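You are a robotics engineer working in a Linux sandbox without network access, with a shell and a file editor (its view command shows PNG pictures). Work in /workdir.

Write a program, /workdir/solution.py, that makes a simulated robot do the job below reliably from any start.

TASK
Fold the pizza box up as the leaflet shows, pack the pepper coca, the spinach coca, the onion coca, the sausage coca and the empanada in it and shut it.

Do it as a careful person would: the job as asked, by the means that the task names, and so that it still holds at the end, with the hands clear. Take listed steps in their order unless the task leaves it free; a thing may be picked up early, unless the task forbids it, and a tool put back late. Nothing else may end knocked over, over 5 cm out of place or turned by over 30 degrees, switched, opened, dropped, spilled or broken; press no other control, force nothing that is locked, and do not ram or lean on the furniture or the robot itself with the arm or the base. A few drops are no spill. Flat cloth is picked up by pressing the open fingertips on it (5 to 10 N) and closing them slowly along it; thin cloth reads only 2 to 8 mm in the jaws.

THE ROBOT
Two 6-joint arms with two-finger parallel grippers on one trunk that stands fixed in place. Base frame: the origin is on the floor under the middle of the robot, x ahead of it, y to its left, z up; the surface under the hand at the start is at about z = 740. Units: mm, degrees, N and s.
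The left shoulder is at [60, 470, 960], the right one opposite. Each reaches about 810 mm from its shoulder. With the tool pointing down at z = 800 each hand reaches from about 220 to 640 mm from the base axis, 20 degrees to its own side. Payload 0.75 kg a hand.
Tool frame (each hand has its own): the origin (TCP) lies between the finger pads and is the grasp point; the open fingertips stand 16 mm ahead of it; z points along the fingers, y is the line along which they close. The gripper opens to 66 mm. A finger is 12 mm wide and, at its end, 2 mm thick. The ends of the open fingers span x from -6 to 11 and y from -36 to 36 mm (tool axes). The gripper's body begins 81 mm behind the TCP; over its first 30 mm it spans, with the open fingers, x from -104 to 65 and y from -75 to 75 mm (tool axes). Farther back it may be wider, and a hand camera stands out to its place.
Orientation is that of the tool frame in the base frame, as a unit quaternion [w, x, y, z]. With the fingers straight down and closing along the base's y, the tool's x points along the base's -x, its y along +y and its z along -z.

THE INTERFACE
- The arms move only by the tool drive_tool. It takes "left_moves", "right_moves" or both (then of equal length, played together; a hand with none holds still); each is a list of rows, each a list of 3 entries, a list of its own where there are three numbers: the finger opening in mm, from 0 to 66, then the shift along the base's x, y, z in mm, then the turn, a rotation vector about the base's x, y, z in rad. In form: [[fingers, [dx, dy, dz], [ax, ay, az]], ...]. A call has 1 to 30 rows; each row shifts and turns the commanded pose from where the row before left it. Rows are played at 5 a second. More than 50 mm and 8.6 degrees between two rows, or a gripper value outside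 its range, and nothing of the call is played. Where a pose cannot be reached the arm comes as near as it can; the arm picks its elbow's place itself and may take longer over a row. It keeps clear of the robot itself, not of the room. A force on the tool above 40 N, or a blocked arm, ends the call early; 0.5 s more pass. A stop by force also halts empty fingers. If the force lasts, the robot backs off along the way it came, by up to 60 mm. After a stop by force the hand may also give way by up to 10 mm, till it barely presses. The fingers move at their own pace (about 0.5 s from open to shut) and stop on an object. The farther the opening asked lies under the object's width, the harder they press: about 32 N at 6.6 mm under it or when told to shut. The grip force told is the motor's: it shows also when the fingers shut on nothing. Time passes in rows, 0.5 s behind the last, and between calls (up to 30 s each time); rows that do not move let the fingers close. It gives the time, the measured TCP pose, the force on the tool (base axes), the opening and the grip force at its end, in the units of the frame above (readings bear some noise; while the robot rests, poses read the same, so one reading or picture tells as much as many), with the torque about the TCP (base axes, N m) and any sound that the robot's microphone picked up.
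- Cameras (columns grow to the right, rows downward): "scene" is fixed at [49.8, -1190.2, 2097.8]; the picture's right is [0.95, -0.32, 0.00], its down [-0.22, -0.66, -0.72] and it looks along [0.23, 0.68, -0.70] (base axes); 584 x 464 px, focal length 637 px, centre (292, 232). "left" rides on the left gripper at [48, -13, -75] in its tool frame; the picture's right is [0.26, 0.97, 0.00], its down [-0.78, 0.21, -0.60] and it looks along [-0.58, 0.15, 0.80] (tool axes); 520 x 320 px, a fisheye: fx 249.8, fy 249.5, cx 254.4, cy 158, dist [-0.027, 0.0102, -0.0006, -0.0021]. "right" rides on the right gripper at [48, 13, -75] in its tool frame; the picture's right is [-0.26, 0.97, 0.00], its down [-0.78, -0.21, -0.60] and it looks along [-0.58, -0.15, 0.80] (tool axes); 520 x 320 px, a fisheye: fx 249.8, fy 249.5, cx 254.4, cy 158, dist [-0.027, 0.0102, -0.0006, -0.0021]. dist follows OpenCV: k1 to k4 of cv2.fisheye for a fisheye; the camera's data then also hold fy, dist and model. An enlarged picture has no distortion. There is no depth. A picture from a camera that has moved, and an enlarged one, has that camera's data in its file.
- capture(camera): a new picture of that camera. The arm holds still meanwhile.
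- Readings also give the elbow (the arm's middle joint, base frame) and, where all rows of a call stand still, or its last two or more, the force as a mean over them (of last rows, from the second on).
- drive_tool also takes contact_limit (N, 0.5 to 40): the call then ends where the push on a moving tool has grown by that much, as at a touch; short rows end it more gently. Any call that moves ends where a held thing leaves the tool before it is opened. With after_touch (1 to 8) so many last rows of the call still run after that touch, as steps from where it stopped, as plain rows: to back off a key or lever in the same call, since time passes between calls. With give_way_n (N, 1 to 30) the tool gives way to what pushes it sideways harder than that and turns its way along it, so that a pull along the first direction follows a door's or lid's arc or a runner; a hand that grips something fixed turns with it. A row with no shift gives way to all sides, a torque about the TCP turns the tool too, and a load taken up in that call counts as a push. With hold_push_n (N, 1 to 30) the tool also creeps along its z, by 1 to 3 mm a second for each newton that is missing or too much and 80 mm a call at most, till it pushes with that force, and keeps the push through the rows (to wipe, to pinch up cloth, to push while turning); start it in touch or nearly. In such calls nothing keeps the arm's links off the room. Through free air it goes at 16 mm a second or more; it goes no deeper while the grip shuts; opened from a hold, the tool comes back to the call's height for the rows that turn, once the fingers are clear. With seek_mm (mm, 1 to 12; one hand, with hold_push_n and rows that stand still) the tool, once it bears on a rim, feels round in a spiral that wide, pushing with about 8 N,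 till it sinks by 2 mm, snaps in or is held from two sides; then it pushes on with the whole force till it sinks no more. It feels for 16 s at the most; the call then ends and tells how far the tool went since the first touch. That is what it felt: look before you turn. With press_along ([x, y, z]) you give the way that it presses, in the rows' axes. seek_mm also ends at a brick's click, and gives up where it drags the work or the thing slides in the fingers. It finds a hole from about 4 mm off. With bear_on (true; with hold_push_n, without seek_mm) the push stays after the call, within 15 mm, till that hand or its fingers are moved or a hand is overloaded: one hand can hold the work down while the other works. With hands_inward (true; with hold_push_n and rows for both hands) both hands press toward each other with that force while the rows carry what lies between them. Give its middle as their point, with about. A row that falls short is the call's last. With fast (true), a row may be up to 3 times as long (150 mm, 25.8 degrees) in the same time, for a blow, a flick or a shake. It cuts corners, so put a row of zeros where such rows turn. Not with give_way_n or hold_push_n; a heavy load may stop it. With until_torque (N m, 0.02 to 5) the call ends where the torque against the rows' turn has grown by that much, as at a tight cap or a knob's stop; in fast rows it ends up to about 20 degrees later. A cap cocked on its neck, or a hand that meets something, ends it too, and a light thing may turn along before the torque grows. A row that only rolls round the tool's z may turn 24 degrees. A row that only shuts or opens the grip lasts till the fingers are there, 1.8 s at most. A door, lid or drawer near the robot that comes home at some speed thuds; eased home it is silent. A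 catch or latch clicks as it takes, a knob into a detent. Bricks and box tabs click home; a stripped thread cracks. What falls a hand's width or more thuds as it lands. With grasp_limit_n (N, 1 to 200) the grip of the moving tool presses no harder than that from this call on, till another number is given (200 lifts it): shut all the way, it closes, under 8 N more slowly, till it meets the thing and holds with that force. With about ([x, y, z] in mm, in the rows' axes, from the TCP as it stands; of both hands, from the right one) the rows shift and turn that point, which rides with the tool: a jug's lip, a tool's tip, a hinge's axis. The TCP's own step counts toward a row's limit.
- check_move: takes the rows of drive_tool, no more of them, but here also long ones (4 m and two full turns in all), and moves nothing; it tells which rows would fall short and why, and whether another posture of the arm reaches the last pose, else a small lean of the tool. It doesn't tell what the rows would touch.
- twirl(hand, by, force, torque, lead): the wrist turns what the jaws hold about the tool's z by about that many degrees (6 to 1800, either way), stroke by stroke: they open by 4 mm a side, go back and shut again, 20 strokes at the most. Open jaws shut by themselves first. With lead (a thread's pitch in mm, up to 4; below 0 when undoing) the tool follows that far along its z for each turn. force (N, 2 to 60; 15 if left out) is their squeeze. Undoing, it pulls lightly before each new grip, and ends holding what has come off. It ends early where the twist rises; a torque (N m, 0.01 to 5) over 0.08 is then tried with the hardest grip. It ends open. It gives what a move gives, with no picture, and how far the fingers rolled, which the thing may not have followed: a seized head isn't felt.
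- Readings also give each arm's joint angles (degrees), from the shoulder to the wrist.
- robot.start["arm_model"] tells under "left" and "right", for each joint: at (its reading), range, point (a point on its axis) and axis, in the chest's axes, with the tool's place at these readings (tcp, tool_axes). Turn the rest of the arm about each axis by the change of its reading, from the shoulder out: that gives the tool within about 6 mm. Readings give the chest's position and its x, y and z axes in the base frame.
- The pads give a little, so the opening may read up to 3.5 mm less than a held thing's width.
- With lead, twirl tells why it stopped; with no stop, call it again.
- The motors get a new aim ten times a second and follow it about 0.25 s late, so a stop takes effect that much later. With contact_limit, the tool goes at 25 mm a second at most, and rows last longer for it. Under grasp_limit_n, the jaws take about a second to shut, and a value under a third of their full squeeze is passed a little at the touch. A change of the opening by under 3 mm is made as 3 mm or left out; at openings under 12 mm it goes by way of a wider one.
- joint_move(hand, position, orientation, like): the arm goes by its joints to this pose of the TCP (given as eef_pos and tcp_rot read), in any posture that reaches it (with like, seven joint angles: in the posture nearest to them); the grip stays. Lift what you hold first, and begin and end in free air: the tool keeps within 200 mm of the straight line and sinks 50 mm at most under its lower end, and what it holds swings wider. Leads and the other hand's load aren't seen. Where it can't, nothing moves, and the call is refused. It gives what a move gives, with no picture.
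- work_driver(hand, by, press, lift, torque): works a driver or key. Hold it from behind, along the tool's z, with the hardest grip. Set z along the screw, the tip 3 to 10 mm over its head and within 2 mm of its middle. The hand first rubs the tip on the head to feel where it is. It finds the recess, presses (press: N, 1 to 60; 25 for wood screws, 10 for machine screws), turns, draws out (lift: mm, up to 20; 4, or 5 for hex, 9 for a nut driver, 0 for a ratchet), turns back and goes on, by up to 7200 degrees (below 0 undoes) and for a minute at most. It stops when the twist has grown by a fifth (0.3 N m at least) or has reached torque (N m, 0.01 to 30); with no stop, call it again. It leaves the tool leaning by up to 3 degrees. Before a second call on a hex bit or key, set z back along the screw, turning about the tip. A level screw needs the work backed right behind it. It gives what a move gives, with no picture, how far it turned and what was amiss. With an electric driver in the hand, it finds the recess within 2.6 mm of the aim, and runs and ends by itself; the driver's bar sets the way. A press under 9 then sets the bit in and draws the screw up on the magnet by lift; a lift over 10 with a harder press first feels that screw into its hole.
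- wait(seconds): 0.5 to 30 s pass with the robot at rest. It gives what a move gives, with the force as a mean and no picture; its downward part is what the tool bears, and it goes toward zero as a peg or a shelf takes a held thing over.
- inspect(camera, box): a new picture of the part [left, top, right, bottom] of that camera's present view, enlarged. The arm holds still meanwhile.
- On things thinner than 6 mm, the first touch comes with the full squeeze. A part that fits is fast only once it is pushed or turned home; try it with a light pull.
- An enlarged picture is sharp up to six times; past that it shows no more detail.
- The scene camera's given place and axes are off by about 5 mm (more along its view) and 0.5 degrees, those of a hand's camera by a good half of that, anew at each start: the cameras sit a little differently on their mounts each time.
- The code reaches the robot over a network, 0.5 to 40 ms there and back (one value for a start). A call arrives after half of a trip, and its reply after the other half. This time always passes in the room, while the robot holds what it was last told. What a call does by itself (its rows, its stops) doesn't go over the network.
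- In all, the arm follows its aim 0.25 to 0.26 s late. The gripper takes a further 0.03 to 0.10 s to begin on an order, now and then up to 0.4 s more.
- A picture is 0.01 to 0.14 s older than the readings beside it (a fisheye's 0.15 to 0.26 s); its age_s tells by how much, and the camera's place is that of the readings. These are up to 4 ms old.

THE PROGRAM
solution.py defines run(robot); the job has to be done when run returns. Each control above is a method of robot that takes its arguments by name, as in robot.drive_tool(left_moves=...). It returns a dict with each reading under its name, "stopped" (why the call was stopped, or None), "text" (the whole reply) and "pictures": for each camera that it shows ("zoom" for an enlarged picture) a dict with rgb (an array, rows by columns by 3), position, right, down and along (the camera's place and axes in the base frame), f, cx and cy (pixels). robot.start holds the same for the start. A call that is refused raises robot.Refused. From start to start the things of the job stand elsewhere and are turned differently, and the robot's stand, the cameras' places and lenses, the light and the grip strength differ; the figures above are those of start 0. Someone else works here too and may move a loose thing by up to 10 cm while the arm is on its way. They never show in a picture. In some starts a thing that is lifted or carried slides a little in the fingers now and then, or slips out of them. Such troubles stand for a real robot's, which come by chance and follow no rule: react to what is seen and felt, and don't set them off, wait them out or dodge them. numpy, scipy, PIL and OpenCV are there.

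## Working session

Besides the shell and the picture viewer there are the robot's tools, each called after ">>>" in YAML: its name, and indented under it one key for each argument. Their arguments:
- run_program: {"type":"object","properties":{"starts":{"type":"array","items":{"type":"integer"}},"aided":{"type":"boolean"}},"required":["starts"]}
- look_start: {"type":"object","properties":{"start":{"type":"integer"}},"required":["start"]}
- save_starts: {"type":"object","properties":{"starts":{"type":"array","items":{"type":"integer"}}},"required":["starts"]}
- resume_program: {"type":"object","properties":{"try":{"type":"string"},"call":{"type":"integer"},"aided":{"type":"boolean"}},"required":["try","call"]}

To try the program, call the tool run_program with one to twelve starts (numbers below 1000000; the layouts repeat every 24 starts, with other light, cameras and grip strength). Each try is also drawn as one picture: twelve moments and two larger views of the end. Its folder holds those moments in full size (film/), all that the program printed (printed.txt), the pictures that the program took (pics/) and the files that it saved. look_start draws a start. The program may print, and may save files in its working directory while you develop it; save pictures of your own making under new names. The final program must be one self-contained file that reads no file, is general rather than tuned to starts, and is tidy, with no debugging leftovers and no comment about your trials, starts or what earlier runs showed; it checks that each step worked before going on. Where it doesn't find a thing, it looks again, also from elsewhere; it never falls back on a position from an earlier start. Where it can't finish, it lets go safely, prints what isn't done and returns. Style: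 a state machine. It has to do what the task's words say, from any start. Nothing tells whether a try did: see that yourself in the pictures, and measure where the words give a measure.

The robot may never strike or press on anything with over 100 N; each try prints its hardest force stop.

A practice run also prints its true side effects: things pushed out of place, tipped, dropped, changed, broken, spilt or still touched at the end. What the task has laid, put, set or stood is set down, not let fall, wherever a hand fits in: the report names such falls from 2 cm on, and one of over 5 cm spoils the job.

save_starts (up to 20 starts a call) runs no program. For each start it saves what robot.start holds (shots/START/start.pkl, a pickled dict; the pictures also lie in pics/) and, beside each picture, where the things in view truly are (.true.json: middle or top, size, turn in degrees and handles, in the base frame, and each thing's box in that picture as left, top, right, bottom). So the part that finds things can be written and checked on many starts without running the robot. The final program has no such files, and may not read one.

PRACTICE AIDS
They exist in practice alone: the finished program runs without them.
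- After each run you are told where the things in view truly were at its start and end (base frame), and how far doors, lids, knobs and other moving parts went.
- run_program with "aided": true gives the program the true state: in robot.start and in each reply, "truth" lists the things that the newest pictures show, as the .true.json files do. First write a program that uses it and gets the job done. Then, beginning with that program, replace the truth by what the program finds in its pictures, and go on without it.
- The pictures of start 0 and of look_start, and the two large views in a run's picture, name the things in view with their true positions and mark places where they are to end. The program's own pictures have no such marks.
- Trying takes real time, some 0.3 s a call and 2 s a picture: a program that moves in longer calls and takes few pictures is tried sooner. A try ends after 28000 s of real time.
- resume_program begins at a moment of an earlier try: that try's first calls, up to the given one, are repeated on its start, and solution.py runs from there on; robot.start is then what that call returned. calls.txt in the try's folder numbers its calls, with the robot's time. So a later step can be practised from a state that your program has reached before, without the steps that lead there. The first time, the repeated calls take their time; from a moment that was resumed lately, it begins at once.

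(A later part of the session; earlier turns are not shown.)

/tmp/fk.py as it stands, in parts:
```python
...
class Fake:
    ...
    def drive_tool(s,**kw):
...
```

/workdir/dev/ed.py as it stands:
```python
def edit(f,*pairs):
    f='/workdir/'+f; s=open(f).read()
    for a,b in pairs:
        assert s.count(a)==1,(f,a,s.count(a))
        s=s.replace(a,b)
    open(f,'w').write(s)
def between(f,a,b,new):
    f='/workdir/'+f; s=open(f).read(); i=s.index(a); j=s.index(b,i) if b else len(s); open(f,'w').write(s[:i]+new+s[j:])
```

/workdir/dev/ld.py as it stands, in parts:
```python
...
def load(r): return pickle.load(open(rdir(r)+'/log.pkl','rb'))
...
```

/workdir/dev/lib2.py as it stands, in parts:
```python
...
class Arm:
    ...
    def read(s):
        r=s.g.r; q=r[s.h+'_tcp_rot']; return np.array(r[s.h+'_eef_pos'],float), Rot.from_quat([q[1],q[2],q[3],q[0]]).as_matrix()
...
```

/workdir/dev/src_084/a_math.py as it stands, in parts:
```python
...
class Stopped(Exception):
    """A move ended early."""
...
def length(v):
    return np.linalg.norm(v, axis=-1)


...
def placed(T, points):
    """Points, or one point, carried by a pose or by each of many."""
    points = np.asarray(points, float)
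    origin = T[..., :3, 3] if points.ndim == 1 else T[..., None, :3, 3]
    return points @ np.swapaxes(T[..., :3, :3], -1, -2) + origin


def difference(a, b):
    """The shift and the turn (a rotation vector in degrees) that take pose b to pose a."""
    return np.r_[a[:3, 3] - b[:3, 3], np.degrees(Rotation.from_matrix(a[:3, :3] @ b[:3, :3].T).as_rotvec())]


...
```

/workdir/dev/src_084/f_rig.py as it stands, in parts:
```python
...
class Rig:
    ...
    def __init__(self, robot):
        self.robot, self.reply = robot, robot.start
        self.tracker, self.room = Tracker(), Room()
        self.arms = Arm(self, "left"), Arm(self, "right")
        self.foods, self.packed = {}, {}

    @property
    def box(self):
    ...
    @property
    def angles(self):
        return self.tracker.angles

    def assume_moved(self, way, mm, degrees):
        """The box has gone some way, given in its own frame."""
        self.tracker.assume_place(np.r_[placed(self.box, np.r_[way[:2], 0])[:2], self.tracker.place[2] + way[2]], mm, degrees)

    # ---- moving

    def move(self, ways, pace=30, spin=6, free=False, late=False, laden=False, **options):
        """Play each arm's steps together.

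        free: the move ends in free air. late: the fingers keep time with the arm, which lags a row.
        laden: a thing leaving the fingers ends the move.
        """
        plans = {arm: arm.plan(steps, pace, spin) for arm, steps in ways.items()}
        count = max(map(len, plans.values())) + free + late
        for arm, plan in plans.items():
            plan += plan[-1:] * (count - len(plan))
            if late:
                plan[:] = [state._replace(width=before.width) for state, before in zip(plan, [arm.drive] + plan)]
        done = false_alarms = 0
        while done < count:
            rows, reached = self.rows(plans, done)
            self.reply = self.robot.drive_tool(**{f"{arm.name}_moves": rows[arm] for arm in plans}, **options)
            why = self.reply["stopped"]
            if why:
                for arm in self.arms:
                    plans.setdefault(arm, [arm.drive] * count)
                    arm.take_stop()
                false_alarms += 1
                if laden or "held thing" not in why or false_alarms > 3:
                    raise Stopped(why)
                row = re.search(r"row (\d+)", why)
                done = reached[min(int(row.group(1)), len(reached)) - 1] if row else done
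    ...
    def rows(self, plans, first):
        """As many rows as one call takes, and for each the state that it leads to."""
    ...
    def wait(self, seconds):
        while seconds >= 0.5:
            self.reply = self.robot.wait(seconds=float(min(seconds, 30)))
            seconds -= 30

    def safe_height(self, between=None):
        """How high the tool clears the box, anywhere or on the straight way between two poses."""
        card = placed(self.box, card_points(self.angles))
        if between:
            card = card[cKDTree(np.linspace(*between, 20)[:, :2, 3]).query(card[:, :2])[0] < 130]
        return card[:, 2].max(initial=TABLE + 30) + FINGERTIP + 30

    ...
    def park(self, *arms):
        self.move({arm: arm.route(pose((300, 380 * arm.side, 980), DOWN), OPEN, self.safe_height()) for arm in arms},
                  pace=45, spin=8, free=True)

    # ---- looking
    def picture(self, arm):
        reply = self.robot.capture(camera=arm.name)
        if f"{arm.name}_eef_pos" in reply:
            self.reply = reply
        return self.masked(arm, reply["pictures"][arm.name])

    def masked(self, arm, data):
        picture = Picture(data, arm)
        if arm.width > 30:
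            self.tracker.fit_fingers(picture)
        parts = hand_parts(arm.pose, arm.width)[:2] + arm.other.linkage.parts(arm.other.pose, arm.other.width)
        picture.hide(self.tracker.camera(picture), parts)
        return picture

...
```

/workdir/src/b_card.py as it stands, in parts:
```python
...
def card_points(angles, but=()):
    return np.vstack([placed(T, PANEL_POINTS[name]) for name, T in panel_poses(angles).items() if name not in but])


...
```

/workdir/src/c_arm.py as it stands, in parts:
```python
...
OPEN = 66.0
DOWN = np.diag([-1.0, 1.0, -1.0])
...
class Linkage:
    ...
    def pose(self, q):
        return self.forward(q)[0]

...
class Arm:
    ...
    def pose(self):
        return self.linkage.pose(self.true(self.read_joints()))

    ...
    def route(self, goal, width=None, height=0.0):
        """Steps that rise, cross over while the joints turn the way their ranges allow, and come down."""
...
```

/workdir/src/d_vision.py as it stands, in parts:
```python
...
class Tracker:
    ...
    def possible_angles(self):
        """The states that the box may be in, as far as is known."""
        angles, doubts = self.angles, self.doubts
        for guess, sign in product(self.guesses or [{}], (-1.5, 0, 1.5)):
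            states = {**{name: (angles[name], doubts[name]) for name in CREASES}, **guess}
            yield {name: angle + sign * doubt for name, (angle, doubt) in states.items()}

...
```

```bash
cd /workdir && cat runs/084_start0/say.txt | cut -c1-150
```

```text
0 layout 0
26 survey>fold_sides 442 130 178  err[ 0 -4 -1]
43 fold_sides>fold_sides 438 136 178 RS=10
57 fold_sides>fold_sides 426 134 181 
75 fold_sides>fold_sides 411 127 186 LS=13
90 fold_sides>fold_sides 427 131 192 RS=74 RBE=-15~12(0) err[-1 -3  0]
108 fold_sides>fold_sides 432 129 190 RS=89 RFE=-15~12(-13) RBE=-13 err[ 0 -4 -1]
129 fold_sides>fold_sides 428 130 192 LS=85 LFE=3(-1) LBE=-15~12(-1)
152 fold_sides>fold_sides 426 130 193 LS=97 LFE=-40 LBE=-15~12(-41) err[ 3 -3 -1]
152 fold_sides>fold_ears 426 130 193 LBE=-15~12(-41) err[ 3 -3 -1]
163 fold_ears>fold_ears 370 179 173  err[ 2 -4  0]
165 SHORT touch_down:1451<take right w 27: the arm is stretched; short by 8.0 mm and 4.0 degrees)
178 fold_ears>fold_ears 369 181 173 RFE=80 LBE=-15~12(-41) err[ 0 -3  0]
192 fold_ears>fold_ears 370 181 172 LS=96(92) LFE=78 LBE=-15~12(-41)
207 fold_ears>fold_ears 370 182 173 RBE=98 LS=93 LBE=-40
216 fold_ears>fold_ears 388 198 157  err[ 2 -3 -1]
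232 fold_ears>fold_ears 390 196 157 LS=90 LBE=98
232 fold_ears>fold_front 390 196 157 
242 fold_front>fold_front 418 160 172  err[ 1 -3 -1]
270 HEARD squeeze:1877 click, click
273 NOFIT 273 look:1232<inspect<perform
275 fold_front>fold_front 422 157 172 FW=90 WT=80 IW=100 RFE=79~3(90) LS=87(91) LFE=83(90)
275 fold_front>lock_front 422 157 172 RFE=79~3(90)
283 lock_front>fold_wings 421 160 173 RFE=79~3(90) LS=89 LFE=82(90)
306 fold_wings>fold_wings 420 157 173 RS=91 RW=9 RFE=80(90) err[ 2 -3  0]
328 fold_wings>fold_wings 435 165 163 LW=10 err[ 0 -3 -1]
346 fold_wings>fold_wings 440 163 163 RW=88
369 fold_wings>fold_wings 444 164 162 RW=103 err[ 2 -3 -1]
390 fold_wings>fold_wings 443 163 162 LW=89 err[ 1 -6 -1]
410 fold_wings>fold_wings 443 163 163 LW=73 err[ 0 -5  0]
420 fold_wings>fold_wings 440 162 172 RFE=80(90) LFE=82(90) err[ 2 -4 -1]
438 fold_wings>fold_wings 440 159 172 LW=98 err[ 1 -7 -1]
438 fold_wings>fold_flap 440 159 172  err[ 1 -7 -1]
449 STOP   row 1 (right):  at 40 N (the read
455 recover>fold_flap 443 165 172 RFE=80(90) err[ 3 -5 -1]
475 fold_flap>fold_flap 442 166 172 LF=12 RFE=80(90) err[ 1 -4 -1]
500 fold_flap>fold_flap 439 171 173 LF=64 RFE=80(90) err[ 1 -5 -1]
500 fold_flap>raise_lid 439 171 173 RFE=80(90) err[ 1 -5 -1]
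521 raise_lid>raise_lid 440 174 174 BW=22 RFE=81(90) err[ 2 -5 -1]
521 raise_lid>find_foods 440 174 174 RFE=81(90) err[ 2 -5 -1]
527 find_foods>pack 440 174 174 RFE=81(90) LFE=82(90) err[ 2 -5 -1]
537 pack>pack 346 45 196 RFE=81(90) LFE=83(90) err[ 1 -3 -1]
556 pack>pack 345 45 196 RFE=81(90) LFE=84(90) err[ 0 -3 -1]
565 EXC the spinach coca is not in the fingers
568 HEARD fly:1200<inspect<recover thud
569 recover>pack 346 45 196 RFE=81(90) LFE=84(90) err[ 1 -3 -1]
581 NOFIT 581 carry:2193
581 NOFIT 581 carry:2195
588 pack>pack 344 45 196 RFE=81(90) LFE=84(90) err[-1 -3 -1]
608 pack>pack 344 45 196 RFE=81(90) LFE=84(90) err[-1 -3 -1]
620 NOFIT 620 carry:2193
620 NOFIT 620 carry:2195
625 SHORT set_down:2203 right  would meet the other arm; short by 26.0 mm and 1.0 degrees)
627 pack>pack 345 45 196 LFE=84(90)
646 pack>pack 345 45 196 LFE=84(90)
646 pack>shut 345 45 196 LFE=84(90)
658 NOFIT 658 look:1232<take
689 shut>shut 345 46 195 BW=88 L=88(94) LF=71(86) RBE=97(90) LBE=98(91) err[ 1 -4 -1]
700 NOFIT 700 look:1232<take
736 shut>shut 343 55 195 WT=78~2(81) L=92(94) LF=85 RFE=82(90) RBE=97(90) LFE=84(90)
736 shut>None 343 55 195 WT=78~2(81) RFE=82(90) RBE=97(90) LFE=84(90)
736 end 20:19 real 3055s cpu 85s sim 1971s
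```

```bash
cd /workdir && cat > /tmp/e1.py <<'EOF'
exec(open('/workdir/dev/ed.py').read())
# ---------------- rig
edit('src/f_rig.py',
("""        self.foods, self.packed = {}, {}
""","""        self.foods, self.packed = {}, {}
        self.clicks = 0
"""),
("""            self.reply = self.robot.drive_tool(**{f"{arm.name}_moves": rows[arm] for arm in plans}, **options)
            why = self.reply["stopped"]
""","""            self.call("drive_tool", **{f"{arm.name}_moves": rows[arm] for arm in plans}, **options)
            why = self.reply["stopped"]
"""),
("""    # ---- moving

""","""    def call(self, control, **arguments):
        try:
            reply = getattr(self.robot, control)(**arguments)
        except self.robot.Refused as refusal:
            raise Stopped(str(refusal)) from refusal
        self.reply = {**reply, **{key: value for key, value in self.reply.items() if key.startswith(("left_", "right_"))}, **reply}
        self.clicks += str(reply.get("heard")).count("click")
        return reply

    # ---- moving

"""),
("""            self.reply = self.robot.wait(seconds=float(min(seconds, 30)))
""","""            self.call("wait", seconds=float(min(seconds, 30)))
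"""),
("""        card = placed(self.box, card_points(self.angles))
        if between:
""","""        card = placed(self.box, np.vstack([card_points(angles) for angles in self.tracker.possible_angles()]))
        if between:
"""),
("""        self.move({arm: arm.route(pose((300, 380 * arm.side, 980), DOWN), OPEN, self.safe_height()) for arm in arms},
                  pace=45, spin=8, free=True)
""","""        away = [arm for arm in arms if length(difference(arm.aim, arm.parking)) > 30]
        if away:
            self.move({arm: arm.route(arm.parking, OPEN, self.safe_height()) for arm in away}, 45, 8, free=True)
"""),
("""        reply = self.robot.capture(camera=arm.name)
        if f"{arm.name}_eef_pos" in reply:
            self.reply = reply
        return self.masked(arm, reply["pictures"][arm.name])
""","""        return self.masked(arm, self.call("capture", camera=arm.name)["pictures"][arm.name])
"""),
)
edit('src/f_rig.py',
("""        self.reply = {**reply, **{key: value for key, value in self.reply.items() if key.startswith(("left_", "right_"))}, **reply}
""","""        self.reply = {key: value for key, value in self.reply.items() if key.startswith(("left_", "right_"))} | reply
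"""))
EOF
python3 /tmp/e1.py; python3 --version; python3 - <<'EOF'
import pickle
L,_=pickle.load(open('/workdir/runs/084_start0/log.pkl','rb'))
seen=set()
for l in L:
    k=(l['what'],tuple(l['r']))
    if k not in seen: seen.add(k); print(l['n'],k)
print([l['r']['heard'] for l in L if l['r'].get('heard')])
EOF
```

```text
Python 3.13.15
1 ('drive_tool', ('stopped', 'time', 'left_eef_pos', 'left_tcp_rot', 'left_contact_force', 'left_mean force', 'left_moment', 'left_width', 'left_grip_force', 'left_joint angles', 'left_elbow', 'right_eef_pos', 'right_tcp_rot', 'right_contact_force', 'right_mean force', 'right_moment', 'right_width', 'right_grip_force', 'right_joint angles', 'right_elbow', "left joints allow a turn about the tool's z of", "right joints allow a turn about the tool's z of", 'chest position', 'chest axes'))
2 ('capture', ('stopped', 'taken'))
10 ('drive_tool', ('stopped', 'time', 'left_eef_pos', 'left_tcp_rot', 'left_contact_force', 'left_moment', 'left_width', 'left_grip_force', 'left_joint angles', 'left_elbow', 'right_eef_pos', 'right_tcp_rot', 'right_contact_force', 'right_moment', 'right_width', 'right_grip_force', 'right_joint angles', 'right_elbow', "left joints allow a turn about the tool's z of", "right joints allow a turn about the tool's z of", 'chest position', 'chest axes'))
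13 ('drive_tool', ('stopped', 'time', 'left_eef_pos', 'left_tcp_rot', 'left_contact_force', 'left_moment', 'left_width', 'left_grip_force', 'left_joint angles', 'left_elbow', 'right_eef_pos', 'right_tcp_rot', 'right_contact_force', 'right_moment', 'right_width', 'right_grip_force', 'right_joint angles', 'right_elbow', "left joints allow a turn about the tool's z of", 'chest position', 'chest axes'))
19 ('drive_tool', ('stopped', 'time', 'left_eef_pos', 'left_tcp_rot', 'left_contact_force', 'left_mean force', 'left_moment', 'left_width', 'left_grip_force', 'left_joint angles', 'left_elbow', 'right_eef_pos', 'right_tcp_rot', 'right_contact_force', 'right_mean force', 'right_moment', 'right_width', 'right_grip_force', 'right_joint angles', 'right_elbow', "left joints allow a turn about the tool's z of", 'chest position', 'chest axes'))
20 ('drive_tool', ('stopped', 'time', 'left_eef_pos', 'left_tcp_rot', 'left_contact_force', 'left_moment', 'left_width', 'left_grip_force', 'left_joint angles', 'left_elbow', 'right_eef_pos', 'right_tcp_rot', 'right_contact_force', 'right_moment', 'right_width', 'right_grip_force', 'right_joint angles', 'right_elbow', "right joints allow a turn about the tool's z of", 'chest position', 'chest axes'))
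26 ('drive_tool', ('stopped', 'time', 'left_eef_pos', 'left_tcp_rot', 'left_contact_force', 'left_mean force', 'left_moment', 'left_width', 'left_grip_force', 'left_joint angles', 'left_elbow', 'right_eef_pos', 'right_tcp_rot', 'right_contact_force', 'right_mean force', 'right_moment', 'right_width', 'right_grip_force', 'right_joint angles', 'right_elbow', "right joints allow a turn about the tool's z of", 'chest position', 'chest axes'))
85 ('wait', ('stopped', 'time', 'left_eef_pos', 'left_tcp_rot', 'left_contact_force', 'left_mean force', 'left_moment', 'left_width', 'left_grip_force', 'left_joint angles', 'left_elbow', 'right_eef_pos', 'right_tcp_rot', 'right_contact_force', 'right_mean force', 'right_moment', 'right_width', 'right_grip_force', 'right_joint angles', 'right_elbow', 'chest position', 'chest axes'))
165 ('drive_tool', ('stopped', 'time', 'left_eef_pos', 'left_tcp_rot', 'left_contact_force', 'left_moment', 'left_width', 'left_grip_force', 'left_joint angles', 'left_elbow', 'right_eef_pos', 'right_tcp_rot', 'right_contact_force', 'right_moment', 'right_width', 'right_grip_force', 'right_joint angles', 'right_elbow', 'right hand out of reach, approached as far as the arm can', "right joints allow a turn about the tool's z of", 'chest position', 'chest axes'))
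270 ('drive_tool', ('stopped', 'time', 'left_eef_pos', 'left_tcp_rot', 'left_contact_force', 'left_mean force', 'left_moment', 'left_width', 'left_grip_force', 'left_joint angles', 'left_elbow', 'right_eef_pos', 'right_tcp_rot', 'right_contact_force', 'right_mean force', 'right_moment', 'right_width', 'right_grip_force', 'right_joint angles', 'right_elbow', "left joints allow a turn about the tool's z of", 'chest position', 'chest axes', 'heard'))
449 ('drive_tool', ('stopped', 'time', 'left_eef_pos', 'left_tcp_rot', 'left_contact_force', 'left_moment', 'left_width', 'left_grip_force', 'left_joint angles', 'left_elbow', 'right_eef_pos', 'right_tcp_rot', 'right_contact_force', 'right_moment', 'right_width', 'right_grip_force', 'right_joint angles', 'right_elbow', "right joints allow a turn about the tool's z of", 'chest position', 'chest axes', 'stops so far', 'stopped in row 1 (right hand)'))
450 ('drive_tool', ('stopped', 'time', 'left_eef_pos', 'left_tcp_rot', 'left_contact_force', 'left_mean force', 'left_moment', 'left_width', 'left_grip_force', 'left_joint angles', 'left_elbow', 'right_eef_pos', 'right_tcp_rot', 'right_contact_force', 'right_mean force', 'right_moment', 'right_width', 'right_grip_force', 'right_joint angles', 'right_elbow', "right joints allow a turn about the tool's z of", 'chest position', 'chest axes', 'stops so far'))
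451 ('drive_tool', ('stopped', 'time', 'left_eef_pos', 'left_tcp_rot', 'left_contact_force', 'left_moment', 'left_width', 'left_grip_force', 'left_joint angles', 'left_elbow', 'right_eef_pos', 'right_tcp_rot', 'right_contact_force', 'right_moment', 'right_width', 'right_grip_force', 'right_joint angles', 'right_elbow', "right joints allow a turn about the tool's z of", 'chest position', 'chest axes', 'stops so far'))
477 ('drive_tool', ('stopped', 'time', 'left_eef_pos', 'left_tcp_rot', 'left_contact_force', 'left_moment', 'left_width', 'left_grip_force', 'left_joint angles', 'left_elbow', 'right_eef_pos', 'right_tcp_rot', 'right_contact_force', 'right_moment', 'right_width', 'right_grip_force', 'right_joint angles', 'right_elbow', "left joints allow a turn about the tool's z of", 'chest position', 'chest axes', 'stops so far'))
497 ('drive_tool', ('stopped', 'time', 'left_eef_pos', 'left_tcp_rot', 'left_contact_force', 'left_mean force', 'left_moment', 'left_width', 'left_grip_force', 'left_joint angles', 'left_elbow', 'right_eef_pos', 'right_tcp_rot', 'right_contact_force', 'right_mean force', 'right_moment', 'right_width', 'right_grip_force', 'right_joint angles', 'right_elbow', "left joints allow a turn about the tool's z of", 'chest position', 'chest axes', 'stops so far'))
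512 ('wait', ('stopped', 'time', 'left_eef_pos', 'left_tcp_rot', 'left_contact_force', 'left_mean force', 'left_moment', 'left_width', 'left_grip_force', 'left_joint angles', 'left_elbow', 'right_eef_pos', 'right_tcp_rot', 'right_contact_force', 'right_mean force', 'right_moment', 'right_width', 'right_grip_force', 'right_joint angles', 'right_elbow', 'chest position', 'chest axes', 'stops so far'))
568 ('drive_tool', ('stopped', 'time', 'left_eef_pos', 'left_tcp_rot', 'left_contact_force', 'left_mean force', 'left_moment', 'left_width', 'left_grip_force', 'left_joint angles', 'left_elbow', 'right_eef_pos', 'right_tcp_rot', 'right_contact_force', 'right_mean force', 'right_moment', 'right_width', 'right_grip_force', 'right_joint angles', 'right_elbow', "left joints allow a turn about the tool's z of", 'chest position', 'chest axes', 'heard', 'stops so far'))
625 ('drive_tool', ('stopped', 'time', 'left_eef_pos', 'left_tcp_rot', 'left_contact_force', 'left_moment', 'left_width', 'left_grip_force', 'left_joint angles', 'left_elbow', 'right_eef_pos', 'right_tcp_rot', 'right_contact_force', 'right_moment', 'right_width', 'right_grip_force', 'right_joint angles', 'right_elbow', 'right hand out of reach, approached as far as the arm can', "right joints allow a turn about the tool's z of", 'chest position', 'chest axes', 'stops so far'))
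665 ('drive_tool', ('stopped', 'time', 'left_eef_pos', 'left_tcp_rot', 'left_contact_force', 'left_moment', 'left_width', 'left_grip_force', 'left_joint angles', 'left_elbow', 'right_eef_pos', 'right_tcp_rot', 'right_contact_force', 'right_moment', 'right_width', 'right_grip_force', 'right_joint angles', 'right_elbow', "left joints allow a turn about the tool's z of", "right joints allow a turn about the tool's z of", 'chest position', 'chest axes', 'stops so far'))
['click, click', 'thud']
```

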